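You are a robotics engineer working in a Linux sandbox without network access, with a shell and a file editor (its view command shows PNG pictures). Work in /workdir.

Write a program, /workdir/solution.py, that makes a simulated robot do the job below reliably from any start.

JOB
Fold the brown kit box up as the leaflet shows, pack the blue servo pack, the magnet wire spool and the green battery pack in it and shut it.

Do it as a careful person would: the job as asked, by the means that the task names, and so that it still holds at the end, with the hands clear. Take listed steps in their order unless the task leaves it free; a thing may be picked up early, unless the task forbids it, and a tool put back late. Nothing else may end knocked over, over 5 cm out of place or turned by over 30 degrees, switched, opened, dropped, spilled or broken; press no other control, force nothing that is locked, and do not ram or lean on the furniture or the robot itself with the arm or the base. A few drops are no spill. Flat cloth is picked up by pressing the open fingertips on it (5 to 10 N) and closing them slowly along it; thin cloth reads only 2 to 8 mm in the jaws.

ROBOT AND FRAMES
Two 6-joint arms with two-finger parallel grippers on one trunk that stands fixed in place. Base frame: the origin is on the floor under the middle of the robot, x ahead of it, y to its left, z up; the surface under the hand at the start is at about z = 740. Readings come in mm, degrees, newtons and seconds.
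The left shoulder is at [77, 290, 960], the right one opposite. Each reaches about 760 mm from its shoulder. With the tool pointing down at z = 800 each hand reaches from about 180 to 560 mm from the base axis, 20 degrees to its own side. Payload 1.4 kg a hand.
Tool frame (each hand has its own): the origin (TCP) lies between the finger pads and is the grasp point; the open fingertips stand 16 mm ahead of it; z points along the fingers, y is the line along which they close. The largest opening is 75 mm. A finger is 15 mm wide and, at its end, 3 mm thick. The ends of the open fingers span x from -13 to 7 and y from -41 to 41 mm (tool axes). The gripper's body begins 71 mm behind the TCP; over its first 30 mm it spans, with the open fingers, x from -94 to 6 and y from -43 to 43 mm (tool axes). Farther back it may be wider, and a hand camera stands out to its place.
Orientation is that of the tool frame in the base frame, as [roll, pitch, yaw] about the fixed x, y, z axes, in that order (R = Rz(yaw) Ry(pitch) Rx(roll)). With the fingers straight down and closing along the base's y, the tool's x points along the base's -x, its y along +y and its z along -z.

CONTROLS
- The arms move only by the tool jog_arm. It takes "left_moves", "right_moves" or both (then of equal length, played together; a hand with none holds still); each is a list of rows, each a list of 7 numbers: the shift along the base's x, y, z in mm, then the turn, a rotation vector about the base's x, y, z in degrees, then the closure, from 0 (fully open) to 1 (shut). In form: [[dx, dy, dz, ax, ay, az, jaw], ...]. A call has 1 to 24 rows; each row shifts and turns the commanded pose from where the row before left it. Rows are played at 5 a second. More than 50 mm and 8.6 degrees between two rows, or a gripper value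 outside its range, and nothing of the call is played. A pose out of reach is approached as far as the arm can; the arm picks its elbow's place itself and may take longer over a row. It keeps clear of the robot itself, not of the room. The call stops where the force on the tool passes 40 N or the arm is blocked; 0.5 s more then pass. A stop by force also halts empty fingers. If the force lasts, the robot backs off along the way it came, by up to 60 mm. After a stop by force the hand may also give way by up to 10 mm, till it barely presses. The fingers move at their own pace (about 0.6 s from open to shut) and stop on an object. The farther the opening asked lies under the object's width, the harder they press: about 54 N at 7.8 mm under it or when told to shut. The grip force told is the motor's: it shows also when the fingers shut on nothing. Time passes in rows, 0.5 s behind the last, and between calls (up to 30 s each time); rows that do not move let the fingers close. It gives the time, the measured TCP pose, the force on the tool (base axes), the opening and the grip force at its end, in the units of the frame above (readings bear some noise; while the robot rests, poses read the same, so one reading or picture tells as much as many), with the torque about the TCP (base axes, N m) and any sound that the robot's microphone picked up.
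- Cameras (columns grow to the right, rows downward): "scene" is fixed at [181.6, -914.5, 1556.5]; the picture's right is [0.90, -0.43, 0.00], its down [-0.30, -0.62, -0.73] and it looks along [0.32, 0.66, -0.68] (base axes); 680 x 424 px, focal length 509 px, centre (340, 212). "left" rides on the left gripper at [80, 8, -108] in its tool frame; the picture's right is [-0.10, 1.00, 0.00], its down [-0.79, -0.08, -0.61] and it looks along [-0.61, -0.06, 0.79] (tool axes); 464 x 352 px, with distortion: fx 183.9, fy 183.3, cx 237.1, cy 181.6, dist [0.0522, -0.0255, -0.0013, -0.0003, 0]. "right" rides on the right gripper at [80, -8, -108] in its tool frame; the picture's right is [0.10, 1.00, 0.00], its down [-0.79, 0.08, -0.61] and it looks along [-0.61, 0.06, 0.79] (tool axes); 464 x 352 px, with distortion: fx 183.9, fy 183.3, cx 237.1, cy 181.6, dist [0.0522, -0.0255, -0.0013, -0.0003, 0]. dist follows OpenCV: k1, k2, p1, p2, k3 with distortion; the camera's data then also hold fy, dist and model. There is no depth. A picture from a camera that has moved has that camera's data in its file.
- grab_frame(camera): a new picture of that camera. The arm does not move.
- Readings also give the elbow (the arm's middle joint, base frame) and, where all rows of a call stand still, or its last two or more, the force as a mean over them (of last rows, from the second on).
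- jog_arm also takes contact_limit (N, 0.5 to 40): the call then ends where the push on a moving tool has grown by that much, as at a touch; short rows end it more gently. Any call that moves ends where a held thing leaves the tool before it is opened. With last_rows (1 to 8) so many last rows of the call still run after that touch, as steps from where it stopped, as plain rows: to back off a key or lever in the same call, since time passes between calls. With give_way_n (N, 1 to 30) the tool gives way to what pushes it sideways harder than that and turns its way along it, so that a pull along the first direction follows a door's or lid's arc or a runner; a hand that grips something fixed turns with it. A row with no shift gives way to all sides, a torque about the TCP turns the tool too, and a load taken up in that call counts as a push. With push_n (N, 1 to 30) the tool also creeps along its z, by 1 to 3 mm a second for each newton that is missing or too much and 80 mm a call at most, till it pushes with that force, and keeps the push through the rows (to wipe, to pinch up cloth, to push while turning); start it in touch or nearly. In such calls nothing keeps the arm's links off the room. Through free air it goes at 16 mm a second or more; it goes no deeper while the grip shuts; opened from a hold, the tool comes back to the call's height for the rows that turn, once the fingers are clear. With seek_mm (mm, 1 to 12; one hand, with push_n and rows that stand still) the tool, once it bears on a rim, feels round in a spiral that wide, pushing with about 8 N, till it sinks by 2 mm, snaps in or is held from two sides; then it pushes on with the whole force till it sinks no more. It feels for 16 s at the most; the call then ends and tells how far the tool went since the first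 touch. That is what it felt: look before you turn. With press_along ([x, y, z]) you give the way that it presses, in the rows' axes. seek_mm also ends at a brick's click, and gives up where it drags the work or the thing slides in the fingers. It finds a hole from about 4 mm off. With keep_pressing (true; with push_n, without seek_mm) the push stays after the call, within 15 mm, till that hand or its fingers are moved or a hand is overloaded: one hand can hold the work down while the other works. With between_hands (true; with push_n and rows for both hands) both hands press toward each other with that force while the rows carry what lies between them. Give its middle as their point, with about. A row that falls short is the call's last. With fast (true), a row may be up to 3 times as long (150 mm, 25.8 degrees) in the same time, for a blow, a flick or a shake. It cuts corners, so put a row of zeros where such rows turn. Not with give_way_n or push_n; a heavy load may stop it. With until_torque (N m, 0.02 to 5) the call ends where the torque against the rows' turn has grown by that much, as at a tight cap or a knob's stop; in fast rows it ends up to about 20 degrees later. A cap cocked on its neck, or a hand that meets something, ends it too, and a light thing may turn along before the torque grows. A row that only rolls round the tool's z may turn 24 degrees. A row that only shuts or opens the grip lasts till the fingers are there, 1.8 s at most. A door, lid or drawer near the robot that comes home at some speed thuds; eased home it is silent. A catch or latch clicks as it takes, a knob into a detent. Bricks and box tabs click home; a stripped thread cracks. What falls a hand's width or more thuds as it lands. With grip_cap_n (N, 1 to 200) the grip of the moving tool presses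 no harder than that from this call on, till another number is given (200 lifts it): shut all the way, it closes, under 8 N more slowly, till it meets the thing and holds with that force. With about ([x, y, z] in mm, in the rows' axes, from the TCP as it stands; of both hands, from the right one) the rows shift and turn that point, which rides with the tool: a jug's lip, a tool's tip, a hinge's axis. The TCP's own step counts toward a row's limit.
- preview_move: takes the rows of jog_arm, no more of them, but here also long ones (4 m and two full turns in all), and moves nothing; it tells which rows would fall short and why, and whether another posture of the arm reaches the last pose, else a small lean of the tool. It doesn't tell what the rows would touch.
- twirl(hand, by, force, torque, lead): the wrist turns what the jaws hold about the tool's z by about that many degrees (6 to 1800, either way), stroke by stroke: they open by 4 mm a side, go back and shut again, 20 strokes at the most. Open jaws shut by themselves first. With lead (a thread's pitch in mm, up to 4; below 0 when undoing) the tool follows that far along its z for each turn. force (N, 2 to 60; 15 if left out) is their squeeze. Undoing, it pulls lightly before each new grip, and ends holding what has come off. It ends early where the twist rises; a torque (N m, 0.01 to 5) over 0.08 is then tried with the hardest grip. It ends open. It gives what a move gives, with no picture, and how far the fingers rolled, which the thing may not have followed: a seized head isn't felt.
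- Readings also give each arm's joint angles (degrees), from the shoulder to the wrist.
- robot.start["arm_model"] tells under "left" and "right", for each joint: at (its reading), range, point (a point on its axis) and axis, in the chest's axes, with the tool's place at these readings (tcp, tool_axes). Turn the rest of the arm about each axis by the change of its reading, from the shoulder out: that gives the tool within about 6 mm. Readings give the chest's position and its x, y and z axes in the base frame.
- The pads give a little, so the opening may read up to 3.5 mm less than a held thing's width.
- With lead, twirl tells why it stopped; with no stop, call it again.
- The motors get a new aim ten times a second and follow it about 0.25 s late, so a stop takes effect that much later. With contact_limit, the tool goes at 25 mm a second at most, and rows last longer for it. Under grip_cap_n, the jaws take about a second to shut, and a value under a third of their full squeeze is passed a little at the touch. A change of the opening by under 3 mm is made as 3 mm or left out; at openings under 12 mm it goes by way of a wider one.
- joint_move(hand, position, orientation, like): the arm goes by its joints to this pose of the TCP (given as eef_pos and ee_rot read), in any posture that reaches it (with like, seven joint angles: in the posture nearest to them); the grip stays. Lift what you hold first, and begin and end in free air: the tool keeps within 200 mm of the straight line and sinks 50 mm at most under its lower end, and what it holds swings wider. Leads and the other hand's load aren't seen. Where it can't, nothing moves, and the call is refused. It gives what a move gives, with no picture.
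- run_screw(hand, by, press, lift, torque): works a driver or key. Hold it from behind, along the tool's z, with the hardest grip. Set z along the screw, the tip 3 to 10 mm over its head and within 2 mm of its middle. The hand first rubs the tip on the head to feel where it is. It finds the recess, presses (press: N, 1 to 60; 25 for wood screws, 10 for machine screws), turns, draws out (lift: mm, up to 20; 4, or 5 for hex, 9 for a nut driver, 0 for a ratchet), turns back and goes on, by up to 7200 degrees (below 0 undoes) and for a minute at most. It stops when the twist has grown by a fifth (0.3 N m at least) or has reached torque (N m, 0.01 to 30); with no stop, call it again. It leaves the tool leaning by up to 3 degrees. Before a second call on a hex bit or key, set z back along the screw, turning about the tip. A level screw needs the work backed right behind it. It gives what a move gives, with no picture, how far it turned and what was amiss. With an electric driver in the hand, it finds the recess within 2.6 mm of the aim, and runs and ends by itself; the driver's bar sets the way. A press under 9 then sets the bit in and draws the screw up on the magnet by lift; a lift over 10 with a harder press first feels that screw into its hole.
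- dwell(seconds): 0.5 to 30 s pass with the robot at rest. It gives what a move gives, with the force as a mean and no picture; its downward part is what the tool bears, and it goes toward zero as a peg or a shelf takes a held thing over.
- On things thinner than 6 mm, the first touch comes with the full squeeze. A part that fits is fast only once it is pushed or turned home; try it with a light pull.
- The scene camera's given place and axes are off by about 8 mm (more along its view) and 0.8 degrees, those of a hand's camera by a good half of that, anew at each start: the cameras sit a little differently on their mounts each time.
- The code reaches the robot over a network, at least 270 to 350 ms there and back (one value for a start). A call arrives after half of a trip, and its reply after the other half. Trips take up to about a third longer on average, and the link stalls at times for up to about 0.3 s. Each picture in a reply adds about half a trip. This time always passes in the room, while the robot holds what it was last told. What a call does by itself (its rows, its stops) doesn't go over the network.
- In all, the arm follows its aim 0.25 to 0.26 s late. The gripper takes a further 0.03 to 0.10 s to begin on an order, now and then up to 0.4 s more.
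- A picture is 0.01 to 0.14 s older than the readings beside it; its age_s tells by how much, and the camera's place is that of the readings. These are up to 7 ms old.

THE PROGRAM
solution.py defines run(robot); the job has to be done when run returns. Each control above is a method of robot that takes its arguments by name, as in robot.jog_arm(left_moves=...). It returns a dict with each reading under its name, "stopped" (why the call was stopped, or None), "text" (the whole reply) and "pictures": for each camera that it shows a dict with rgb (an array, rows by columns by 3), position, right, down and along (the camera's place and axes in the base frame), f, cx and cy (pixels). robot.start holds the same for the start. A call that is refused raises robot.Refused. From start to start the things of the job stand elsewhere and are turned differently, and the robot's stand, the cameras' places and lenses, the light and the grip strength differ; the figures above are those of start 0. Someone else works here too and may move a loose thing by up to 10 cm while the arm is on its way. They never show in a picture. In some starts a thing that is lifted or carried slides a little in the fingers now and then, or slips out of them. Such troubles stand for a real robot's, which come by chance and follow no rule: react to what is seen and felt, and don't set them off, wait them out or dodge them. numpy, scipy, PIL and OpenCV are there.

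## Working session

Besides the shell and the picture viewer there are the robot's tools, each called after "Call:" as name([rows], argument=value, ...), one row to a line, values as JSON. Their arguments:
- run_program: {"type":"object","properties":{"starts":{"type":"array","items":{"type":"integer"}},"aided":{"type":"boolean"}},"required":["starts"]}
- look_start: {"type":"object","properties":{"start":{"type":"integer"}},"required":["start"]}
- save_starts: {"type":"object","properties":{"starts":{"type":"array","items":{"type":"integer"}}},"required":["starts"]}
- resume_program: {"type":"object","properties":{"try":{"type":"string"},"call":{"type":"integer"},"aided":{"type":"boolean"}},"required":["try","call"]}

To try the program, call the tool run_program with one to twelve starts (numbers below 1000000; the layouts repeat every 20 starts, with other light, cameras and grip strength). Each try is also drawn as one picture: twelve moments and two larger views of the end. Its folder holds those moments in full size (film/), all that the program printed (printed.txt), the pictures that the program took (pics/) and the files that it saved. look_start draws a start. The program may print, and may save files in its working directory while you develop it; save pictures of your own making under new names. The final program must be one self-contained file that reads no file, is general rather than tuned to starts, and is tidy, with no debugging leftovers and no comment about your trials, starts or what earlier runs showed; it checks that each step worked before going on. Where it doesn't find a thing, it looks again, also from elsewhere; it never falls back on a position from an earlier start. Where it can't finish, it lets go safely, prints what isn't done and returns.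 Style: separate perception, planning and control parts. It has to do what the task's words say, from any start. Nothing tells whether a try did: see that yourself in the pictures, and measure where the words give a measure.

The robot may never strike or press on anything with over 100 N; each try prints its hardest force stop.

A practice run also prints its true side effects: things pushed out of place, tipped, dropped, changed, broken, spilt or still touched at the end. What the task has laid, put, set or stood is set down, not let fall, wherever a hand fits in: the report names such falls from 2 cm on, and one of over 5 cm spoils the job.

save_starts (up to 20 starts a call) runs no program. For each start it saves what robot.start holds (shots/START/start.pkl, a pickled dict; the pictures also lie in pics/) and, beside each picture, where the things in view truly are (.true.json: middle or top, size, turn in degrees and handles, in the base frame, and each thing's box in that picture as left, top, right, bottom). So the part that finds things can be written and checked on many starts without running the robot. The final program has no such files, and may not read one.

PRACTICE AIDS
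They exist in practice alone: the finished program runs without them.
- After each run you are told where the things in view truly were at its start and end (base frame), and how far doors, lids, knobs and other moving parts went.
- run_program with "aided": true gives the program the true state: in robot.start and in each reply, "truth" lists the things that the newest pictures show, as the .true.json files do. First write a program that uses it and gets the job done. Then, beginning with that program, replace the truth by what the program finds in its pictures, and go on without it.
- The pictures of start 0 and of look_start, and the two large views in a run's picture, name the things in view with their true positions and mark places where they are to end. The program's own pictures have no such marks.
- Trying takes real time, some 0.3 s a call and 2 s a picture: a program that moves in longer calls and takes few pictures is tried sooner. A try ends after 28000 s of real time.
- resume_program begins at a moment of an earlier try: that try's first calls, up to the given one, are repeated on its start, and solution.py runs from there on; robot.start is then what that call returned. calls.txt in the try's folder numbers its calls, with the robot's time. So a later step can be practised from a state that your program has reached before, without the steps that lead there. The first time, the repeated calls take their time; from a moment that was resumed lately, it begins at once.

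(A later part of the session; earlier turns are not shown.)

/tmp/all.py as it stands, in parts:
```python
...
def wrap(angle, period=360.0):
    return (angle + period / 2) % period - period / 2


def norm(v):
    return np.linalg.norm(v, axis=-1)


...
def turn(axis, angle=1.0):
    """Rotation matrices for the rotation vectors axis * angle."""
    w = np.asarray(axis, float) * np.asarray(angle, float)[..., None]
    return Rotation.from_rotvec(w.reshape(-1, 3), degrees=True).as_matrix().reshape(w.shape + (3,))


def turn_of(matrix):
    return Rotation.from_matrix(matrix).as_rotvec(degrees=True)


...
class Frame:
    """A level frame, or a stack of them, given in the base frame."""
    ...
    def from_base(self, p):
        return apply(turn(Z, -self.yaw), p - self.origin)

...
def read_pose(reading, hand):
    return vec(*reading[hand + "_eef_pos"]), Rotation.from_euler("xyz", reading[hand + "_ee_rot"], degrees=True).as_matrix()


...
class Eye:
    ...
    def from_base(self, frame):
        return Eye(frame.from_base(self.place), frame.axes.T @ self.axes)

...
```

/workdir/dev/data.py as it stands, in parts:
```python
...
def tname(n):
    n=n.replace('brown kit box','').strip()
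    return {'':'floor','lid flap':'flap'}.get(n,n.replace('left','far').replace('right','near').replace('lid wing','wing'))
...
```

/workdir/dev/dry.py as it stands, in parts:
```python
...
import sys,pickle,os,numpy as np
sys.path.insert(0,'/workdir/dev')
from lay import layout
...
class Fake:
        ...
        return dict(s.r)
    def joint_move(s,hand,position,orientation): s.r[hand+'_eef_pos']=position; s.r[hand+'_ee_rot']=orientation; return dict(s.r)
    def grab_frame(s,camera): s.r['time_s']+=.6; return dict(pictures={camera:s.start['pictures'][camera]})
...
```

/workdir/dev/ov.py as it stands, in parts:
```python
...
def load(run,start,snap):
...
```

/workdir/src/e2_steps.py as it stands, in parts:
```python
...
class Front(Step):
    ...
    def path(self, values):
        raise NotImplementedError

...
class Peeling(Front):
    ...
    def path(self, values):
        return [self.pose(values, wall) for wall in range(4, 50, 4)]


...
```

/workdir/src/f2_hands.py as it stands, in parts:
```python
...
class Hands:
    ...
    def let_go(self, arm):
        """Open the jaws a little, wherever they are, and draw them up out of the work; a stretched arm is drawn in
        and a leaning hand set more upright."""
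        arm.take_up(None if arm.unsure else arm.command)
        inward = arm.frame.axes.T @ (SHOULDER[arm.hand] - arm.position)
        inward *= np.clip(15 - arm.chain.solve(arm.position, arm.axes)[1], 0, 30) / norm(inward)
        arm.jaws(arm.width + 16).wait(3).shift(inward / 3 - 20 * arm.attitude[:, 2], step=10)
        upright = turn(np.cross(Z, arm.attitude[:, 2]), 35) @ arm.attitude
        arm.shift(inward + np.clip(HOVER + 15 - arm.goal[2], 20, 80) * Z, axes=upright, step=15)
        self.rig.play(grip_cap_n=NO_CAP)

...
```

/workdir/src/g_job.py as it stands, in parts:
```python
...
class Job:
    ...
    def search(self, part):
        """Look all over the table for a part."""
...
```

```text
truly, at the start (base frame, mm): brown kit box middle [305.0, -3.0, 741.0], turned 157.0 degrees; blue servo pack middle [550.0, 15.0, 752.0], turned 24.0 degrees; brown kit box inside top [305.0, -5.0, 743.0], turned 157.0 degrees; magnet wire spool middle [555.0, -72.0, 751.0], turned -3.0 degrees; green battery pack middle [516.0, -204.0, 751.0], turned -10.0 degrees; brown kit box front wall middle [344.0, 88.0, 741.0], turned to -0.0 degrees (shut 90.0, open 0.0); brown kit box wall top middle [355.0, 114.0, 741.0], turned to -0.0 degrees (shut 90.0, open 0.0); brown kit box inner wall middle [366.0, 139.0, 741.0], turned to -0.0 degrees (shut 90.0, open 0.0); brown kit box right front ear middle [245.0, 131.0, 741.0], turned to -0.0 degrees (shut 90.0, open 0.0); brown kit box right side middle [205.0, 39.0, 741.0], turned to 0.0 degrees (shut 90.0, open 0.0); brown kit box left front ear middle [445.0, 47.0, 741.0], turned to -0.0 degrees (shut 90.0, open 0.0); brown kit box lid middle [230.0, -181.0, 741.0], turned to -0.0 degrees (shut 90.0, open 0.0); brown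 kit box left lid wing middle [319.0, -223.0, 741.0], turned to 0.0 degrees (shut 90.0, open 0.0); red t-shirt middle [295.0, 301.0, 775.0], its own corners (two of the hem, then the upper outer ends) [[250.0, 296.0, 743.0], [290.0, 289.0, 741.0], [341.0, 229.0, 741.0], [275.0, 403.0, 741.0]], the middle of its top edge [349.0, 316.0, 747.0], 20% lying open; brown kit box back wall middle [267.0, -95.0, 741.0], turned to -0.0 degrees (shut 90.0, open 0.0); brown kit box left back ear middle [367.0, -137.0, 741.0], turned to 0.0 degrees (shut 90.0, open 0.0)
truly, at the end (base frame, mm): brown kit box middle [335.0, 25.0, 741.0], turned -166.0 degrees; blue servo pack middle [310.0, -11.0, 755.0], turned 11.0 degrees; brown kit box inside top [335.0, 23.0, 743.0], turned -166.0 degrees; red t-shirt middle [295.0, 301.0, 775.0], its own corners (two of the hem, then the upper outer ends) [[250.0, 296.0, 743.0], [290.0, 289.0, 741.0], [341.0, 229.0, 741.0], [275.0, 403.0, 741.0]], the middle of its top edge [349.0, 316.0, 747.0], 20% lying open; folded blue t-shirt middle [349.0, -447.0, 750.0], turned -91.0 degrees; folded blue t-shirt middle [342.0, -483.0, 771.0], turned -90.0 degrees; brown kit box wall top middle [318.0, 94.0, 791.0], turned to 80.4 degrees (shut 90.0, open 0.0); brown kit box front wall middle [317.0, 97.0, 766.0], turned to 89.5 degrees (shut 90.0, open 0.0); green t-shirt middle [553.0, 314.0, 775.0], its own corners (two of the hem, then the upper outer ends) [[598.0, 320.0, 743.0], [558.0, 327.0, 741.0], [507.0, 387.0, 741.0], [573.0, 213.0, 741.0]], the middle of its top edge [499.0, 300.0, 747.0], 20% lying open; brown kit box inner wall middle [319.0, 90.0, 767.0], turned to 98.6 degrees (shut 90.0, open 0.0); brown kit box lid flap middle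 [320.0, 86.0, 765.0], turned to 84.9 degrees (shut 90.0, open 0.0); brown kit box right back ear middle [297.0, -58.0, 766.0], turned to 89.6 degrees (shut 90.0, open 0.0); brown kit box back wall middle [353.0, -49.0, 766.0], turned to 87.6 degrees (shut 90.0, open 0.0); brown kit box lid middle [337.0, 18.0, 788.0], turned to 94.8 degrees (shut 90.0, open 0.0); brown kit box left side middle [417.0, 45.0, 766.0], turned to 89.7 degrees (shut 90.0, open 0.0); brown kit box left lid wing middle [413.0, 39.0, 769.0], turned to 90.4 degrees (shut 90.0, open 0.0)
truly, parts that move: brown kit box front wall turns from 90 (shut) to 0 (open) degrees: -0 at the start, -0.4 to 90.7 on the way, 89.5 at the end; brown kit box wall top turns from 90 (shut) to 0 (open) degrees: -0 at the start, -1.7 to 87.2 on the way, 80.4 at the end; brown kit box inner wall turns from 90 (shut) to 0 (open) degrees: -0 at the start, -0 to 135.1 on the way, 98.6 at the end; brown kit box right front ear turns from 90 (shut) to 0 (open) degrees: -0 at the start, -28.3 to 156.7 on the way, 89.6 at the end; brown kit box right side turns from 90 (shut) to 0 (open) degrees: 0 at the start, 0 to 148.8 on the way, 89.7 at the end; brown kit box left front ear turns from 90 (shut) to 0 (open) degrees: -0 at the start, -29.5 to 148.5 on the way, 89.6 at the end; brown kit box lid turns from 90 (shut) to 0 (open) degrees: -0 at the start, -0.2 to 94.8 on the way, 94.8 at the end; brown kit box left lid wing turns from 90 (shut) to 0 (open) degrees: 0 at the start, 0 to 165.5 on the way, 90.4 at the end

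start 13: the program ran to its end; ended at 1385 s after 513 calls; force stops 0; side effects: kit box is still touched; kit box flap is still touched; kit box left side is still touched; picture: runs/083_start13/film.png
truly, at the start (base frame, mm): brown kit box middle [409.0, 86.0, 741.0], turned 178.0 degrees; blue servo pack middle [617.0, 93.0, 752.0], turned 72.0 degrees; brown kit box inside top [409.0, 84.0, 743.0], turned 178.0 degrees; magnet wire spool middle [667.0, -18.0, 751.0], turned 49.0 degrees; green battery pack middle [644.0, -118.0, 751.0], turned -139.0 degrees; brown kit box right lid wing middle [305.0, -107.0, 741.0], turned to 0.0 degrees (shut 90.0, open 0.0); brown kit box lid middle [403.0, -108.0, 741.0], turned to 0.0 degrees (shut 90.0, open 0.0); red t-shirt middle [395.0, 402.0, 775.0], its own corners (two of the hem, then the upper outer ends) [[349.0, 396.0, 743.0], [390.0, 389.0, 741.0], [441.0, 330.0, 741.0], [375.0, 504.0, 741.0]], the middle of its top edge [448.0, 416.0, 747.0], 20% lying open; brown kit box right back ear middle [298.0, -9.0, 741.0], turned to 0.0 degrees (shut 90.0, open 0.0); brown kit box lid flap middle [400.0, -197.0, 741.0], turned to 0.0 degrees (shut 90.0, open 0.0); brown kit box back wall middle [406.0, -14.0, 741.0], turned to -0.0 degrees (shut 90.0, open 0.0); brown kit box left lid wing middle [501.0, -114.0, 741.0], turned to 0.0 degrees (shut 90.0, open 0.0); brown kit box right side middle [301.0, 89.0, 741.0], turned to -0.0 degrees (shut 90.0, open 0.0); folded blue t-shirt middle [446.0, -350.0, 771.0], turned -89.0 degrees; brown kit box left back ear middle [515.0, -17.0, 741.0], turned to 0.0 degrees (shut 90.0, open 0.0); folded blue t-shirt middle [449.0, -345.0, 750.0],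 turned -91.0 degrees
truly, at the end (base frame, mm): brown kit box middle [375.0, 112.0, 741.0], turned -162.0 degrees; blue servo pack middle [620.0, 94.0, 752.0], turned 72.0 degrees; brown kit box inside top [376.0, 110.0, 743.0], turned -162.0 degrees; magnet wire spool middle [667.0, -18.0, 751.0], turned 49.0 degrees; green battery pack middle [644.0, -118.0, 751.0], turned -139.0 degrees; brown kit box lid flap middle [442.0, -94.0, 878.0], turned to 64.1 degrees (shut 90.0, open 0.0); brown kit box inner wall middle [355.0, 177.0, 767.0], turned to 91.2 degrees (shut 90.0, open 0.0); brown kit box front wall middle [352.0, 183.0, 766.0], turned to 89.4 degrees (shut 90.0, open 0.0); brown kit box wall top middle [354.0, 180.0, 791.0], turned to 87.9 degrees (shut 90.0, open 0.0); brown kit box left side middle [456.0, 138.0, 766.0], turned to 89.1 degrees (shut 90.0, open 0.0); brown kit box lid middle [427.0, -48.0, 814.0], turned to 4.8 degrees (shut 90.0, open 0.0); brown kit box right side middle [295.0, 86.0, 766.0], turned to 90.1 degrees (shut 90.0, open 0.0); brown kit box left back ear middle [452.0, 60.0, 766.0], turned to 86.9 degrees (shut 90.0, open 0.0); brown kit box right lid wing middle [350.0, -63.0, 830.0], turned to 95.0 degrees (shut 90.0, open 0.0); brown kit box right back ear middle [344.0, 25.0, 766.0], turned to 85.7 degrees (shut 90.0, open 0.0); brown kit box back wall middle [404.0, 22.0, 756.0], turned to 35.0 degrees (shut 90.0, open 0.0)
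truly, parts that move: brown kit box right lid wing turns from 90 (shut) to 0 (open) degrees: 0 at the start, 0 to 167.1 on the way, 95 at the end; brown kit box lid turns from 90 (shut) to 0 (open) degrees: 0 at the start, -0.2 to 4.8 on the way, 4.8 at the end; brown kit box right back ear turns from 90 (shut) to 0 (open) degrees: 0 at the start, -26.3 to 157 on the way, 85.7 at the end; brown kit box lid flap turns from 90 (shut) to 0 (open) degrees: 0 at the start, 0 to 113.6 on the way, 64.1 at the end; brown kit box back wall turns from 90 (shut) to 0 (open) degrees: -0 at the start, -0.9 to 35 on the way, 35 at the end; brown kit box left lid wing turns from 90 (shut) to 0 (open) degrees: 0 at the start, 0 to 164.1 on the way, 90.5 at the end; brown kit box right side turns from 90 (shut) to 0 (open) degrees: -0 at the start, -0 to 148 on the way, 90.1 at the end; brown kit box left back ear turns from 90 (shut) to 0 (open) degrees: 0 at the start, -28.4 to 148 on the way, 86.9 at the end
```

```bash
cd /workdir; for d in $(ls -d runs/* | tail -12); do echo "== $d: $(grep -E 'snapshot' $d/out.txt | awk '{printf "%s ", $1}')"; grep -E 'FAILED|ABORT|CRASH|STOP| end ' $d/out.txt | cut -c1-150 | head -12; done
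```

```text
== runs/083_start0: 22/46 104/243 143/353 275/649 351/826 384/920 394/942 404/964 415/990 442/1037 
231/563 STOP ('stopped in row 18 (left hand): the arm was blocked; the commanded pose is now the measured one',)
444/1043 end bw=88 nbe=89 fbe=89 lid=95 wt=82 nwg=88 cpu 97
== runs/083_start1: 22/46 113/268 159/395 385/873 462/1046 488/1118 515/1177 526/1202 536/1227 561/1271 
272/644 STOP ('stopped in row 3 (left hand): the arm was blocked (hand on something outside); the commanded pose is now the
310/714 STOP ('stopped in row 19 (left hand): the arm was blocked; the commanded pose is now the measured one',)
494/1132 STOP ('stopped in row 5 (right hand): the held thing left the tool; the commanded pose is now the measured one',)
563/1277 end wt=80 fw=90 iw=99 flap=85 nbe=90 bw=88 lid=95 fs=90 fwg=90 cpu 130
== runs/083_start10: 22/47 129/316 193/497 473/1214 
308/824 STOP ('stopped in row 2 (left hand): the arm was blocked (hand on something outside); the commanded pose is now the
391/1023 STOP ('stopped in row 1 (left hand): the arm was blocked (hand on something outside); the commanded pose is now the
420/1084 NOTE [('left hand out of reach, approached as far as the arm can', 'row 9 (row 9: joint 4 at its end (1 is at the shoulder); short by 5
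422/1087 NOTE [('left hand out of reach, approached as far as the arm can', 'row 2 (row 2: joint 4 at its end (1 is at the shoulder); short by 2
422/1087 STOP ('the left hand fell short: row 2 (row 2: joint 4 at its end (1 is at the shoulder); short by 23.0 mm and 2.0 
545/1384 ABORT TimeUp()
545/1384 end nwg=9 nbe=84 flap=52 fwg=98 fbe=86 ns=90 fs=89 nfe=90 cpu 204
== runs/083_start13: 22/47 205/538 256/687 410/1092 498/1334 
326/870 STOP ('the right hand fell short: row 1 (row 1: the arm would meet the other arm; short by 33.0 mm and 1.0 degrees)
513/1385 ABORT TimeUp()
513/1385 end flap=64 iw=91 fw=89 wt=88 fs=89 nfe=90 lid=5 ns=90 fbe=87 nwg=95 nbe=86 cpu 196
== runs/083_start15: 22/46 116/278 154/389 266/655 353/854 385/950 404/997 414/1019 427/1050 452/1096 
102/241 STOP ('stopped in row 14 (left hand): the force on the tool passed its limit at 40 N (the readings are from after t
454/1101 end nbe=89 bw=88 fbe=90 lid=95 nwg=93 ns=90 fwg=96 cpu 97
== runs/083_start16: 22/48 123/309 172/460 374/936 498/1240 532/1347 542/1372 
279/738 STOP ('stopped in row 2 (left hand): the force on the tool passed its limit at 40 N (the readings are from after th
311/805 STOP ('stopped in row 17 (left hand): the arm was blocked; the commanded pose is now the measured one',)
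343/870 STOP ('stopped in row 18 (left hand): the arm was blocked; the commanded pose is now the measured one',)
372/930 STOP ('stopped in row 18 (left hand): the arm was blocked; the commanded pose is now the measured one',)
372/930 FAILED rolling the front wall over stopped in row 18 (left hand): the arm was blocked; the commanded pose is now the measured one
544/1383 ABORT TimeUp()
544/1383 end fs=89 fbe=85 fwg=91 wt=88 iw=92 fw=89 bw=34 nfe=90 nbe=86 cpu 137
== runs/083_start17: 22/44 140/346 185/467 379/860 460/1050 494/1150 504/1173 514/1195 539/1289 
67/158 STOP ("the left hand fell short: row 3 (row 3: the arm would meet the robot's body; short by 19.0 mm and 0.0 degree
254/629 STOP ('stopped in row 18 (left hand): the arm was blocked; the commanded pose is now the measured one',)
315/740 STOP ('stopped in row 18 (left hand): the arm was blocked; the commanded pose is now the measured one',)
346/798 STOP ('stopped in row 20 (left hand): the arm was blocked; the commanded pose is now the measured one',)
377/855 STOP ('stopped in row 20 (left hand): the arm was blocked; the commanded pose is now the measured one',)
377/855 FAILED rolling the front wall over stopped in row 20 (left hand): the arm was blocked; the commanded pose is now the measured one
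538/1286 FAILED packing the green battery pack the green battery pack is not in the box
591/1380 ABORT TimeUp()
591/1380 end flap=94 iw=78 lid=77 wt=44 fw=56 ffe=89 nfe=90 fwg=92 nwg=91 fs=90 ns=90 cpu 145
== runs/083_start18: 22/46 111/265 161/411 249/622 324/790 353/871 363/896 374/922 384/943 409/989 
411/993 end bw=88 nbe=90 fbe=90 lid=95 nwg=88 fwg=93 ns=90 fs=90 cpu 93
== runs/083_start19: 22/45 97/223 147/362 252/578 377/873 412/980 422/1006 432/1030 461/1094 487/1144 
438/1046 STOP ('stopped in row 7 (left hand): the held thing left the tool; the commanded pose is now the measured one',)
489/1150 end bw=88 fbe=89 nbe=90 lid=95 fwg=89 nwg=89 fs=90 cpu 108
== runs/083_start3: 22/46 96/218 140/345 232/555 307/720 340/812 351/835 364/864 427/1021 461/1077 
373/887 STOP ('the part has come down on something',)
389/923 STOP ('the part has come down on something',)
405/964 STOP ('the part has come down on something',)
422/1008 STOP ('the part has come down on something',)
422/1008 FAILED packing the green battery pack the part has come down on something
463/1082 end bw=88 nbe=90 lid=95 nwg=95 ns=90 fwg=97 cpu 94
== runs/083_start6: 22/45 105/252 161/410 328/808 403/986 429/1057 442/1088 452/1111 463/1140 501/1214 
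244/621 STOP ('stopped in row 20 (left hand): the arm was blocked; the commanded pose is now the measured one',)
503/1219 end bw=88 nbe=89 fbe=90 lid=94 wt=81 nwg=88 fw=90 cpu 133
== runs/083_start9: 22/47 178/471 228/616 440/1122 512/1307 
345/903 STOP ('stopped in row 2 (left hand): the arm was blocked (hand on something outside); the commanded pose is now the
381/992 STOP ('stopped in row 17 (left hand): the arm was blocked; the commanded pose is now the measured one',)
410/1053 STOP ('stopped in row 18 (left hand): the arm was blocked; the commanded pose is now the measured one',)
438/1116 STOP ('stopped in row 17 (left hand): the arm was blocked; the commanded pose is now the measured one',)
438/1116 FAILED rolling the front wall over stopped in row 17 (left hand): the arm was blocked; the commanded pose is now the measured one
537/1380 ABORT TimeUp()
537/1380 end flap=60 iw=92 lid=9 fw=89 wt=88 ffe=90 fs=90 nwg=98 fbe=89 bw=72 ns=90 cpu 145
```

```bash
cd /workdir; sed -n '/snapshot 2/,/snapshot 3/p' runs/083_start16/out.txt | cut -c1-175; echo; sed -n '/snapshot 2/,/snapshot 3/p' runs/083_start17/out.txt | cut -c1-175 | grep -v "see . m[01].[0-9]*/[0-9]* ([-0-9,]*) z[-+0-9]* T([-0-9,]*) $"
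```

```text
172/460 == snapshot 2
172/460 station (371,129,17) -> (420,101,-14) -37>22 5s
174/470  see l m0.95/70 (370,126,16) z+1 T(373,124,16) 
174/470 TOW  l ['near side', (87.0), 0] -0 0 room 24
177/482  see l m0.95/66 (420,108,-12) z+1 T(421,105,-13) ns 88/88(2)
180/494  see r m1.00/80 (419,114,-13) z+3 T(421,105,-13) 
180/494 PRESS_DOWN  r -30 -1 -9 97 1 -27 room 19
183/500  see l m0.97/100 (420,111,-13) z+1 T(421,105,-13) 
183/500 PEEL_FRONT  l 0 1 -3 room 24
186/511  see l m0.95/91 (419,114,-14) z+3 T(422,105,-13) fw 11/12(3) wt -0/0(5) iw -0/0(5)
186/511 station (419,114,-14) -> (420,101,-14) 3>22 5s
190/529  see l m0.95/61 (421,108,-13) z+1 T(422,105,-13) wt 1/0(4) iw 1/0(4)
190/529 TOW  l ['far side', (88.0), 0] -0 0 room 24
193/538  see l m0.93/63 (425,103,-14) z+2 T(425,101,-14) wt 1/0(3) iw 1/0(4) fs 86/86(2)
196/550  see r m0.96/86 (422,108,-13) z+2 T(425,101,-14) 
196/550 PRESS_DOWN  r -30 -15 3 19 3 -27 room 18
199/556  see l m0.87/70 (422,106,-13) z+1 T(425,101,-14) 
199/556 RAISE_FRONT  l 0 -5 -4 room 15
209/571  see l m0.72/62 (421,104,-13) z+1 T(425,101,-14) fw 42/42(12) wt 1/1(5) iw 1/1(5)
211/577  see l m1.00/74 (425,104,-13) z+1 T(425,101,-14) fw 42/42(2) wt -1/1(4) iw -1/1(4)
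215/590  see l m0.77/85 (421,105,-13) z+1 T(425,101,-14) wt 0/1(3) iw 0/1(4)
215/590 HOOK_FRONT  l 0 -0 -5 room 24
220/609  see l m0.92/98 (426,106,-12) z+2 T(426,100,-13) fw 17/18(3) wt 6/1(7) iw 66/68(8)
223/617  see r m0.99/98 (425,104,-12) z-0 T(426,100,-13) wt 2(6) iw 61(6)
223/617 PRESS_DOWN  r -180 -0 0 15 -1 -1 room 24
226/624  see l m0.91/73 (422,105,-12) z+1 T(426,100,-13) wt 6/1(5) iw 65/68(5)
226/624 TUCK_FRONT  l 0 0 -0 room 24
247/656 PRESS_HOME  l 0 0 -0 room 24
248/661 NOTE [('heard', 'click, click')]
251/667  see l m0.96/104 NONE T(426,100,-13) fw 45/89(18) wt 35/87(16) iw 60/92(16) ffe 88(8) nfe 88/90(8)
253/671  see l m0.92/86 (424,106,-12) z+2 T(426,100,-13) fw 92/89(2) wt 54/87(11) iw 62/92(11) ffe 88/90(8) nfe 88/90(4)
253/671 station (424,106,-12) -> (416,107,-17) 10>20 4s
257/688  see l m0.93/110 (428,102,-12) z+3 T(426,100,-13) wt 44/87(6) iw 48/92(7) ffe 88/90(8) nfe 88/90(4)
257/688 TOW  l ['far side', (91.0), 0] -0 0 room 24
260/698  see l m0.95/89 (424,103,-16) z+4 T(421,103,-17) wt 43/87(4) iw 44/92(4) fs 99/90(2) ffe 88/90(8) nfe 88/90(4)
263/707  see r m1.00/107 (420,107,-16) z-1 T(421,103,-17) wt 44(3) iw 45(3) ffe 88(8) nfe 88(4)
263/707 PRESS_DOWN  r -180 -0 -1 7 0 -1 room 24
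266/714  see l m0.94/81 (417,105,-16) z-0 T(421,103,-17) wt 46/87(3) iw 47/92(3) ffe 88(8) nfe 88/90(4)
266/714 TUCK_FRONT  l 0 -0 -0 room 24
277/732 PRESS_HOME  l 0 -0 -0 room 24
279/738 STOP ('stopped in row 2 (left hand): the force on the tool passed its limit at 40 N (the readings are from after th
279/738 LETGO
283/746  see l m0.93/88 (419,105,-15) z+0 T(420,102,-16) fw 85/89(2) wt 21/88(12) iw 74/92(11) ffe 88(8) nfe 88/90(8)
285/750  see l m1.00/88 (419,106,-15) z+1 T(420,102,-16) wt 23/88(8) iw 67/92(8) ffe 88(8) nfe 88/90(8)
287/754  see l m1.00/77 (420,105,-16) z-0 T(420,102,-16) wt 21/88(6) iw 66/92(6) ffe 88(8) nfe 88/90(8)
289/759  see l m1.00/113 (419,105,-16) z-1 T(420,102,-16) wt 23/88(5) iw 69/92(5) ffe 88(8) nfe 88/90(8)
292/766  see r m1.00/117 (417,106,-16) z-1 T(420,102,-16) wt 25(4) iw 66(4) ffe 88(8) nfe 88(8)
292/766 PRESS_DOWN  r -180 -0 1 13 1 1 room 24
295/773  see l m0.94/88 (416,104,-16) z-0 T(420,102,-16) wt 28/88(3) iw 68/92(3) ffe 88(8) nfe 81/90(5)
295/773 TUCK_FRONT  l 0 -0 -0 room 24
308/794 PRESS_HOME  l 0 -0 -0 room 24
311/805 STOP ('stopped in row 17 (left hand): the arm was blocked; the commanded pose is now the measured one',)
311/805 LETGO
315/813  see l m0.93/85 (419,106,-15) z+1 T(420,103,-16) fw 85/89(2) wt 21/88(12) iw 73/91(11) ffe 88(8) nfe 88/90(8)
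317/817  see l m1.00/87 (419,107,-15) z+2 T(420,103,-16) wt 23/88(8) iw 66/91(8) ffe 88(8) nfe 88/90(8)
319/821  see l m1.00/76 (420,107,-16) z-0 T(420,103,-16) wt 21/88(6) iw 64/91(6) ffe 88(8) nfe 88/90(8)
321/825  see l m1.00/111 (419,106,-16) z-1 T(420,103,-16) wt 23/88(5) iw 67/91(5) ffe 88(8) nfe 88/90(8)
324/832  see r m1.00/119 (419,108,-16) z-1 T(420,103,-16) wt 27(4) iw 66(4) ffe 88(8) nfe 88/90(8)
324/832 PRESS_DOWN  r -180 -0 1 13 1 1 room 24
327/839  see l m0.93/89 (416,105,-16) z-0 T(420,103,-16) wt 28/88(3) iw 66/91(3) ffe 88(8) nfe 81/90(5)
327/839 TUCK_FRONT  l 0 -0 -0 room 24
340/859 PRESS_HOME  l 0 -0 -0 room 24
343/870 STOP ('stopped in row 18 (left hand): the arm was blocked; the commanded pose is now the measured one',)
343/870 LETGO
347/879  see l m0.94/109 (420,108,-15) z+1 T(420,104,-17) fw 86/89(2) wt 33/89(7) iw 102/90(6) ffe 88(8) nfe 95/90(5)
349/883  see l m0.97/83 (421,108,-16) z-1 T(420,104,-17) wt 27/89(6) iw 102/90(6) ffe 88(8) nfe 95/90(5)
351/887  see l m0.96/77 (421,108,-16) z-1 T(420,104,-17) wt 28/89(6) iw 102/90(6) ffe 88(8) nfe 95/90(5)
353/891  see l m1.00/132 (419,107,-16) z-0 T(420,104,-17) wt 28/89(6) iw 102/90(6) ffe 88(8) nfe 95/90(5)
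356/898  see r m0.94/122 (420,108,-17) z-0 T(420,104,-17) wt 31(5) iw 100(5) ffe 88(8) nfe 95/90(5)
356/898 PRESS_DOWN  r -180 -3 -1 10 0 -0 room 24
359/904  see l m0.91/109 (419,108,-16) z+0 T(420,104,-17) wt 33/89(4) iw 100/90(3) ffe 82(4) nfe 94/90(5)
359/904 TUCK_FRONT  l 0 -0 -0 room 24
369/920 PRESS_HOME  l 0 -0 -0 room 24
372/930 STOP ('stopped in row 18 (left hand): the arm was blocked; the commanded pose is now the measured one',)
372/930 FAILED rolling the front wall over stopped in row 18 (left hand): the arm was blocked; the commanded pose is now the measured one
372/930 LETGO
374/936 == snapshot 3

185/467 == snapshot 2
185/467 station (360,77,-0) -> (410,54,-13) -55>24 4s
187/477 TOW  l ['near side', (86.0), 0] -0 0 room 24
190/488  see l m0.93/71 (405,58,-12) z+3 T(410,56,-13) ns 87/86(2)
194/502 PRESS_DOWN  r -30 -0 -9 152 3 -20 room 21
197/508 PEEL_FRONT  l 0 -0 -0 room 24
200/519  see l m0.89/84 (405,65,-13) z+3 T(410,56,-13) fw 9/10(3) wt -1/0(5) iw -1/0(5)
202/523  see l m0.96/67 (404,63,-12) z+2 T(410,56,-13) wt -2/0(4) iw -2/0(4)
202/523 RAISE_FRONT  l 0 -5 -3 room 15
212/537  see l m0.89/45 (405,60,-11) z+2 T(411,56,-13) fw 42/40(12) wt -2/1(5) iw -2/1(5)
214/540  see l m0.99/78 (407,61,-12) z+1 T(411,56,-13) fw 42/40(3) wt -2/1(5) iw -2/1(5)
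219/554  see l m0.90/62 (405,60,-11) z+1 T(411,56,-13) wt -0/1(4) iw -0/1(4)
219/554 HOOK_FRONT  l 0 0 0 room 24
224/572  see l m0.84/89 (409,65,-11) z+6 T(413,54,-11) fw 11/15(4) wt 7/1(7) iw 74/66(8)
226/577  see l m1.00/83 (408,58,-11) z+1 T(413,54,-11) fw 14/15(2) wt 4/1(6) iw 68/66(5)
229/586  see r m1.00/104 (409,57,-11) z+2 T(413,54,-11) wt 4(6) iw 68(5)
229/586 PRESS_DOWN  r -180 -1 -0 -2 -2 -1 room 24
232/592  see l m0.99/61 (406,56,-11) z+1 T(413,54,-11) wt 4/1(4) iw 68/66(5)
232/592 TUCK_FRONT  l 0 1 7 room 24
251/618 PRESS_HOME  l 0 1 7 room 24
254/629 STOP ('stopped in row 18 (left hand): the arm was blocked; the commanded pose is now the measured one',)
254/629 LETGO
258/637  see l m1.00/137 (423,63,-13) z+4 T(425,56,-14) fw 55/52(2) wt 42/39(11) iw 75/78(10) ffe 88/84(8) nfe 87/85(8)
260/641  see l m0.98/91 (424,63,-13) z+3 T(425,56,-14) wt 39/39(7) iw 78/78(7) ffe 88/84(8) nfe 88/85(7)
262/644  see l m0.99/69 (425,64,-13) z+1 T(425,56,-14) wt 39/39(5) iw 80/78(5) ffe 88/84(8) nfe 88/85(7)
264/650  see l m1.00/128 (419,61,-13) z+2 T(425,56,-14) wt 37/39(4) iw 78/78(4) ffe 88/84(8) nfe 88/85(7)
267/657  see r m1.00/111 (420,60,-13) z+2 T(425,56,-14) wt 37(3) iw 77(3) ffe 86(5) nfe 87(6)
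267/657 PRESS_DOWN  r -180 1 1 23 -0 -1 room 24
270/663  see l m0.77/63 (419,58,-13) z+1 T(425,56,-14) ffe 86(5) nfe 87/85(6)
270/663 TUCK_FRONT  l 0 -0 -0 room 23
297/703  see l m0.97/105 (422,61,-13) z+3 T(425,56,-14) fw 51/52(2) wt 41/20(10) iw 60/78(11) ffe 88(8) nfe 88/85(7)
299/708  see l m0.79/76 (419,59,-13) z+1 T(425,56,-14) wt 34/20(7) iw 58/78(7) ffe 88(8) nfe 88/85(7)
299/708 TUCK_FRONT  l 0 -0 -0 room 23
312/729 PRESS_HOME  l 0 -0 -0 room 23
315/740 STOP ('stopped in row 18 (left hand): the arm was blocked; the commanded pose is now the measured one',)
315/740 LETGO
319/748  see l m0.96/92 (421,59,-13) z+1 T(424,53,-14) fw 87/90(2) wt 21/79(12) iw 68/100(12) ffe 88/90(8) nfe 88/90(8)
321/752  see l m0.88/121 (416,58,-13) z+3 T(424,53,-14) wt 19/79(8) iw 71/100(9) ffe 88/90(8) ns 97/89(2) nfe 85/90(2)
323/756  see l m0.99/82 (421,59,-13) z+3 T(424,53,-14) wt 20/79(6) iw 66/100(6) ffe 88/90(8)
325/759  see l m1.00/80 (423,59,-13) z+1 T(424,53,-14) wt 18/79(5) iw 64/100(5) ffe 88/90(8)
328/768  see r m1.00/115 (421,56,-14) z+1 T(424,53,-14) wt 22(4) iw 66(4) ffe 88(8)
328/768 PRESS_DOWN  r -180 0 2 2 2 0 room 24
331/774  see l m0.99/72 (419,55,-13) z+1 T(424,53,-14) wt 23/79(3) iw 66/100(3) ffe 88(8)
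331/774 TUCK_FRONT  l 0 -0 -0 room 23
345/793 PRESS_HOME  l 0 -0 -0 room 23
346/798 STOP ('stopped in row 20 (left hand): the arm was blocked; the commanded pose is now the measured one',)
346/798 LETGO
350/806  see l m0.87/97 (421,59,-13) z+2 T(424,53,-14) fw 85/90(2) wt 35/74(8) iw 55/105(10) ffe 88/90(8) nfe 88/90(8)
352/810  see l m0.99/107 (421,59,-13) z+2 T(424,53,-14) wt 29/74(5) iw 53/105(6) ffe 88/90(8) nfe 88/90(8)
354/814  see l m0.89/133 (416,58,-13) z+2 T(424,53,-14) wt 29/74(4) iw 55/105(5) ffe 88/90(8) nfe 85/90(2)
356/818  see l m0.99/130 (421,54,-13) z-1 T(424,53,-14) wt 30/74(4) iw 58/105(4) ffe 88(8)
359/824  see r m1.00/115 (419,57,-14) z+1 T(424,53,-14) iw 58(3) ffe 88(8)
359/824 PRESS_DOWN  r -180 0 0 18 -1 -1 room 24
362/830  see l m0.93/75 (419,55,-13) z+1 T(424,53,-14) wt 32/74(3) iw 58/105(3) ffe 88/90(8)
362/830 TUCK_FRONT  l 0 -0 -0 room 23
376/850 PRESS_HOME  l 0 -0 -0 room 23
377/855 STOP ('stopped in row 20 (left hand): the arm was blocked; the commanded pose is now the measured one',)
377/855 FAILED rolling the front wall over stopped in row 20 (left hand): the arm was blocked; the commanded pose is now the measured one
377/855 LETGO
379/860 == snapshot 3
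```

```bash
cd /workdir; sed -n '/^class Front/,/^class Lid/p' src/e2_steps.py
```

```text
class Front(Step):
    """A stroke on the front wall, which rests at the angle wall, and on the inner wall; curl is the sum of the two
    folds between them.  A lean above 0 takes the hand's top out of the box."""
    wall: float
    curl: float
    ranges = (-10, 0, 10, 4), (-20, 0, 20, 10)

    @staticmethod
    def corner(wall):
        return vec(0, 74.5, CARD / 2) + 49.2 * radial(wall)

    @classmethod
    def edge(cls, wall, curl):
        return cls.corner(wall) + 6.6 * radial(wall + 0.3 * curl) + 45.7 * radial(wall + curl)

    @staticmethod
    def hand(values, tip, side, lean, gap, force=None):
        """With the tip of its finger on this side along y at a place; for side 0, with the middle between the tips."""
        facing, slide, roll = values
        axes = turn(Y, roll) @ tool_axes(facing)
        return Pose(tip + scaled(X, slide), turn(-X, lean) @ axes, finger_point(axes, side * Y, gap), gap, force)

    def ready(self, values):
        """Just short of the card."""
        raise NotImplementedError

    def path(self, values):
        raise NotImplementedError

    def hover(self, values):
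        return self.ready(values).raised(max(self.edge(self.wall, self.curl)[2] + 30, HOVER))

    def poses(self, *values):
        path = self.path(values)
        return [self.hover(values), self.ready(values), *path[::-(len(path) // 3 + 1)]]


class Peeling(Front):
    """The outer finger's pad lifts the inner wall's edge off the table by friction."""

    def pose(self, values, wall, clear=0.0):
        tip = (self.edge(wall, wall / 2) - CARD / 2 * Z) * vec(1, 1, 0.85) + clear * Y
        return self.hand(values, tip, 1, 8, 30, -np.interp(wall, (20, 30, 46), (10, 5, 2)) * Y * (clear == 0))

    def ready(self, values):
        return self.pose(values, 0, 10)

    def path(self, values):
        return [self.pose(values, wall) for wall in range(4, 50, 4)]


class Raising(Front):
    """The shut fingers push the wall square: a straight one near its edge, a hooked one at its corner."""

    def pose(self, values, wall, clear=0.0):
        if self.curl > HOOKED:
            end, angle, push = self.corner(wall), wall, np.interp(wall, (20, 86), (3, 7.5))
        else:
            end, angle, push = self.edge(wall, self.curl + 8), wall + self.curl + 8, 2.8
        slope = max(angle, 68)
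        tip = end - min(12, end[2] - 3) * radial(slope) + 4.3 * radial(slope - 90) + clear * Y
        force = push * radial(angle + 90) - 2.5 * ramp(angle, 65, 20) * radial(angle)
        return self.hand(values, tip, 0, 42, 0, force * (clear == 0))

    def ready(self, values):
        return self.pose(values, self.wall - 6 * (self.curl < HOOKED), 20)

    def path(self, values):
        return [self.pose(values, wall) for wall in np.linspace(self.wall + 9, 90, 8)]


class Hooking(Front):
    """The inner wall is gripped, and turned far inward while the front wall is laid on the table."""

    def pose(self, values, wall, angle, gap=0.0, force=None):
        tip = self.edge(wall, angle - wall) - 21 * radial(angle) - 6 * cos(values[0]) * X
        return self.hand(values, tip, 0, np.clip(90 - angle, -46, 44), gap, force)

    def astride(self, values):
        return self.pose(values, self.wall, self.wall + self.curl, 42)

    def ready(self, values):
        return self.astride(values).backed(40)

    def path(self, values):
        steps = (self.wall, min(self.wall, 12), 2), (self.wall + self.curl, 85, 136), (0, 6, 10)
        rows = zip(*[np.interp(np.linspace(0, 1, 22), (0, 0.4, 1), column) for column in steps])
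        return [self.pose(values, wall, angle, 0, -press * Z) for wall, angle, press in rows]


class Tucking(Front):
    """The inner fingertip presses the hooked inner wall over the ears and down against them, while the outer finger
    backs the front wall.  The fingers work near one end, so that the hand's heel can then press the other end home."""
    ranges = (-4, 0, 4, 4), (-15, 0, 15, 10)
    # the angles of inner and front wall, the tip's way from the edge, lean, opening, force inward and downward
    course = vec((135, 60, 13, 42, 52, 1, 1), (158, 66, 13, 42, 49, 1.5, 2.8), (175, 73, 13, 40, 44, 2, 3.6),
                 (191, 80, 13, 28, 40, 2.5, 4.2), (211, 85, 12, 14, 37, 1.6, 6.5), (234, 88, 10, 3, 30, 1, 5),
                 (252, 90, 9, 0, 22, 1, 4), (270, 90, 9, 0, 9, 1, 4))

    def hand(self, values, tip, *others):
        return super().hand(values, tip - 52 * cos(values[0]) * X, *others)

    def pose(self, values, angle, clear=0.0):
        wall, inset, lean, gap, inward, downward = (np.interp(angle, self.course[:, 0], column) for column in self.course.T[1:])
        wall = max(min(wall, angle - self.curl), self.wall)
        tip = self.edge(wall, angle - wall) - inset * radial(angle) - (CARD / 2 + clear) * radial(angle + 90)
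        return self.hand(values, tip, -1, lean, max(gap, 54 * (clear > 0)), -(inward * Y + downward * Z) * (clear == 0))

    def ready(self, values):
        return self.pose(values, self.wall + self.curl, 18)

    def path(self, values):
        return [self.pose(values, angle) for angle in np.arange(270, min(self.wall + self.curl, 200), -11)[::-1]]

    def pressing(self, values, force):
        facing, slide, roll = values
        pose = self.hand((facing, slide, 22 * cos(facing) + 0 * roll), vec(0, 71.5, 20), 0, 0, 0)
        return Pose(pose.place + apply(pose.axes, HEEL - FINGERTIP), pose.axes, HEEL, 0, -force * Z)

    def parting(self, values):
        return [self.hand(values, vec(0, 74, 22), 0, 0, 70), self.hand(values, vec(0, 82, 95), 0, 12, 70)]

    def poses(self, *values):
        return [*super().poses(*values), self.pressing(values, 32), self.parting(values)[-1]]


def front_stroke(wall, curl):
    """What is to be done next to a front wall that rests so."""
    if curl > HOOKED:
        return Tucking(wall, curl) if wall > np.interp(curl, (72, 85), (12, 38)) else Raising(wall, curl)
    if wall + curl > 34:
        return Hooking(wall, curl)
    return Raising(wall, curl) if Front.edge(wall, max(curl, 0))[2] > 13 else Peeling(wall, curl)


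@dataclass(frozen=True)
class Lid(Step):
```

```bash
cd /workdir; cat > /tmp/h.py <<'E'
import pickle,glob,sys,re,numpy as np
for s in (15,17,18,3,6,9,10,16,19,0,1,13):
    d=glob.glob('/workdir/runs/%03d_start%d'%(int(sys.argv[1]),s))[0]; log=pickle.load(open(d+'/log.pkl','rb')); L=open(d+'/out.txt').read().splitlines()
    ev=[]
    for l in L:
        if 'PRESS_HOME' in l or 'TUCK_FRONT' in l or 'snapshot 3' in l: ev.append((int(l.split('/')[0])+.5,l.split()[1].replace('PRESS_HOME','P').replace('TUCK_FRONT','T')))
    T={}; last=None
    for i,(k,kw,r) in enumerate(log):
        for t in r.get('truth',[]):
            if 'now' in t: T[t['name'][14:]]=t['now']
        if r.get('heard'): ev.append((i,'%d:%s'%(i,r['heard'])))
        if r.get('stopped') and 'left the tool' not in r['stopped']: ev.append((i+.1,'%d:STOP r%s'%(i,re.search(r'row (\d+)',r['stopped']).group(1))))
        st=tuple(round(T.get(n,0)) for n in ('front wall','wall top','inner wall'))
        if k=='grab_frame' and ev and i>ev[0][0] and (last is None or np.abs(np.subtract(st,last)).max()>4): ev.append((i+.2,str(st))); last=st
    print(s,' '.join(e[1] for e in sorted(ev)))
E
python /tmp/h.py 83
```

```text
15 102:STOP r14 T P 262:click, click (89, 88, 92) ==
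17 T P 254:STOP r18 (52, 39, 78) T (52, 20, 78) T P 315:click, click 315:STOP r18 (90, 79, 100) T P 346:STOP r20 (90, 74, 105) T P 377:STOP r20 == (53, 42, 76) (59, 44, 78) (64, 41, 80) (52, 43, 77) (57, 43, 79)
18 T P 242:click, click (89, 88, 91) == (89, 83, 96)
3 T P 202:click, click (89, 88, 91) T P == (90, 83, 96)
6 T P 244:STOP r20 (52, 35, 79) T (52, 16, 79) T P 322:click, click (89, 86, 93) == (90, 82, 98)
9 T P 345:click, click 345:STOP r2 (89, 89, 90) T P 381:STOP r17 T P 410:STOP r18 T P 438:STOP r17 ==
10 T P 308:STOP r2 (52, 33, 77) T (52, 16, 77) T P 390:click, click 391:STOP r1 (90, 83, 96) T P (90, 76, 103) T P (89, 89, 90) ==
16 T P 248:click, click (89, 87, 92) T P 279:STOP r2 T P 311:STOP r17 T P 343:STOP r18 T P 372:STOP r18 ==
19 T P 245:click, click (89, 87, 92) ==
0 T P 231:STOP r18 (52, 37, 80) T P 269:click, click (89, 87, 92) == (90, 82, 97)
1 T P 272:STOP r3 (52, 35, 79) T P 310:STOP r19 (34, 36, 79) T (47, 20, 79) T P 381:click, click (89, 87, 92) == (90, 81, 98)
13 T P 402:click, click (89, 88, 91) ==
```

```bash
cd /workdir; cat > /tmp/h2.py <<'E'
import sys; sys.path.insert(0,'/workdir/dev')
from data import *
for s in (15,17,18,3,6,9,10,16,19,0,1,13):
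    d=glob.glob('/workdir/runs/%03d_start%d'%(int(sys.argv[1]),s))[0]; log=pickle.load(open(d+'/log.pkl','rb')); L=open(d+'/out.txt').read().splitlines()
    P=[int(l.split('/')[0]) for l in L if 'PRESS_HOME' in l]
    cmd={h:read_pose(log[0][2],h) for h in HANDS}; T={}
    for i,(k,kw,r) in enumerate(log):
        T.update({tname(t['name']):t for t in r.get('truth',[])})
        if k=='joint_move': cmd[kw['hand']]=(vec(*kw['position']),Rotation.from_euler('xyz',kw['orientation'],degrees=True).as_matrix())
        if k!='jog_arm': continue
        m=re.search(r'row (\d+)',r['stopped'] or ''); n=int(m.group(1)) if m else 99
        for h in HANDS:
            for row in (kw.get(h+'_moves') or [])[:n]: cmd[h]=(cmd[h][0]+row[:3],turn(vec(*row[3:6]))@cmd[h][1])
        if any(p<i<=p+2 for p in P[:2]) and (i-1 in P or not log[i-1][2].get('stopped')):
            p,a=read_pose(r,'left'); b=T['floor']; f=Frame(vec(*b['centre'][:2],740),wrap(b['yaw']+180))
            print(s,i,'lead',(cmd['left'][0]-p).round(0),'%.0f'%norm(cmd['left'][0]-p),'rot %.0f'%norm(turn_of(cmd['left'][1]@a.T)),'F',vec(*r['left_contact_force']).round(0),'heel',f.from_base(p+a@HEEL).round(0),'w%.1f'%r['left_gripper_width'],r.get('heard') or '',(r['stopped'] or '')[11:60].replace('(left hand): the ',''),'box x%.0f'%f.origin[0])
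        if r['stopped']: cmd={h:read_pose(r,h) for h in HANDS}
E
python /tmp/h2.py 83
```

```text
15 261 lead [-46.  19. -66.] 83 rot 10 F [ 2. -2. 29.] heel [56. 68. 42.] w9.0   box x422
15 262 lead [-47.  18. -63.] 81 rot 10 F [-1.  1. 27.] heel [56. 68. 40.] w14.0 click, click  box x422
17 252 lead [-50.  22. -67.] 86 rot 11 F [-3.  1. 29.] heel [56. 60. 38.] w10.7   box x413
17 253 lead [-50.  22. -67.] 86 rot 11 F [ 1.  0. 30.] heel [57. 61. 38.] w14.8   box x413
17 313 lead [-50.  22. -74.] 92 rot 11 F [11. -3. 29.] heel [55. 60. 41.] w8.4   box x425
17 314 lead [-49.  22. -71.] 89 rot 11 F [ 4. -0. 29.] heel [54. 60. 38.] w14.2   box x425
18 242 lead [-41.  35. -77.] 94 rot 11 F [ 6. -4. 30.] heel [57. 64. 40.] w9.2 click, click  box x354
18 243 lead [-41.  34. -77.] 93 rot 11 F [ 2. -2. 29.] heel [56. 65. 39.] w14.2   box x354
3 202 lead [-41.  29. -56.] 75 rot 10 F [ 2. -3. 28.] heel [55. 51. 42.] w9.4 click, click  box x352
3 203 lead [-41.  28. -55.] 75 rot 10 F [ 1. -2. 28.] heel [55. 52. 41.] w13.6   box x352
3 221 lead [-42.  30. -60.] 79 rot 10 F [11. -5. 29.] heel [58. 52. 43.] w8.8   box x352
3 222 lead [-41.  28. -57.] 76 rot 9 F [ 3. -2. 28.] heel [57. 53. 40.] w14.0   box x352
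6 244 lead [-51.  37. -85.] 105 rot 14 F [-4.  3.  4.] heel [59. 66. 53.] w9.4  row 20 arm was blocked; the comm box x391
6 321 lead [-47.  33. -77.] 96 rot 12 F [ 6. -5. 30.] heel [57. 66. 40.] w9.0   box x388
6 322 lead [-46.  33. -75.] 94 rot 12 F [ 3. -2. 30.] heel [56. 66. 38.] w14.2 click, click  box x388
9 344 lead [-66.  18. -63.] 93 rot 16 F [ 7. -2. 27.] heel [50. 69. 38.] w9.6   box x436
9 345 lead [-70.  21. -72.] 103 rot 17 F [-1.  2.  5.] heel [54. 70. 48.] w14.4 click, click row 2 arm was blocked (hand on s box x436
9 379 lead [-40.  21. -67.] 81 rot 9 F [ 9. -3. 30.] heel [56. 71. 38.] w9.1   box x421
9 380 lead [-40.  20. -67.] 80 rot 9 F [ 4. -0. 31.] heel [57. 72. 37.] w13.9   box x420
10 307 lead [-69.  46. -71.] 109 rot 20 F [ 6. -3. 26.] heel [63. 56. 43.] w12.6   box x425
10 308 lead [-73.  46. -77.] 116 rot 21 F [-8.  5.  2.] heel [67. 59. 50.] w22.8  row 2 arm was blocked (hand on s box x425
10 390 lead [-61.  40. -71.] 102 rot 17 F [-1.  1. 27.] heel [60. 58. 39.] w9.8 click, click  box x425
10 391 lead [-65.  41. -81.] 111 rot 18 F [-10.   6.   3.] heel [63. 59. 50.] w13.6  row 1 arm was blocked (hand on s box x425
16 248 lead [-51.  15. -63.] 82 rot 11 F [ 5. -1. 28.] heel [56. 73. 39.] w9.6 click, click  box x426
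16 249 lead [-50.  15. -62.] 81 rot 11 F [-0.  0. 27.] heel [57. 72. 38.] w13.6   box x426
16 278 lead [-50.  14. -72.] 89 rot 10 F [12. -5. 31.] heel [55. 71. 40.] w8.8   box x421
16 279 lead [-53.  15. -79.] 96 rot 11 F [-1. -0.  5.] heel [58. 70. 48.] w13.8  row 2 force on the tool passed i box x421
19 245 lead [-49.  15. -63.] 81 rot 11 F [ 1. -1. 28.] heel [53. 68. 40.] w9.8 click, click  box x420
19 246 lead [-49.  15. -62.] 81 rot 11 F [ 2. -0. 28.] heel [53. 68. 39.] w13.8   box x420
0 229 lead [-42.  32. -63.] 82 rot 11 F [-2.  1. 31.] heel [56. 70. 41.] w11.2   box x360
0 230 lead [-43.  31. -63.] 83 rot 11 F [ 1. -2. 31.] heel [56. 71. 41.] w14.3   box x360
0 268 lead [-46.  24. -61.] 80 rot 11 F [ 0. -1. 28.] heel [57. 70. 40.] w9.3   box x372
0 269 lead [-45.  25. -61.] 79 rot 11 F [-1.  0. 28.] heel [57. 71. 39.] w14.3 click, click  box x372
1 271 lead [-46.  39. -73.] 94 rot 13 F [ 3. -3. 30.] heel [57. 60. 40.] w11.1   box x374
1 272 lead [-49.  40. -83.] 104 rot 14 F [-2.  1.  5.] heel [61. 60. 52.] w14.1  row 3 arm was blocked (hand on s box x374
1 310 lead [-56.  32. -73.] 97 rot 14 F [-3.  3.  5.] heel [60. 58. 52.] w9.3  row 19 arm was blocked; the comm box x384
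13 401 lead [-40.  20. -51.] 68 rot 9 F [ 1.  1. 29.] heel [59. 72. 44.] w8.9   box x377
13 402 lead [-40.  18. -49.] 65 rot 9 F [-0.  2. 28.] heel [58. 74. 41.] w14.1 click, click  box x377
```

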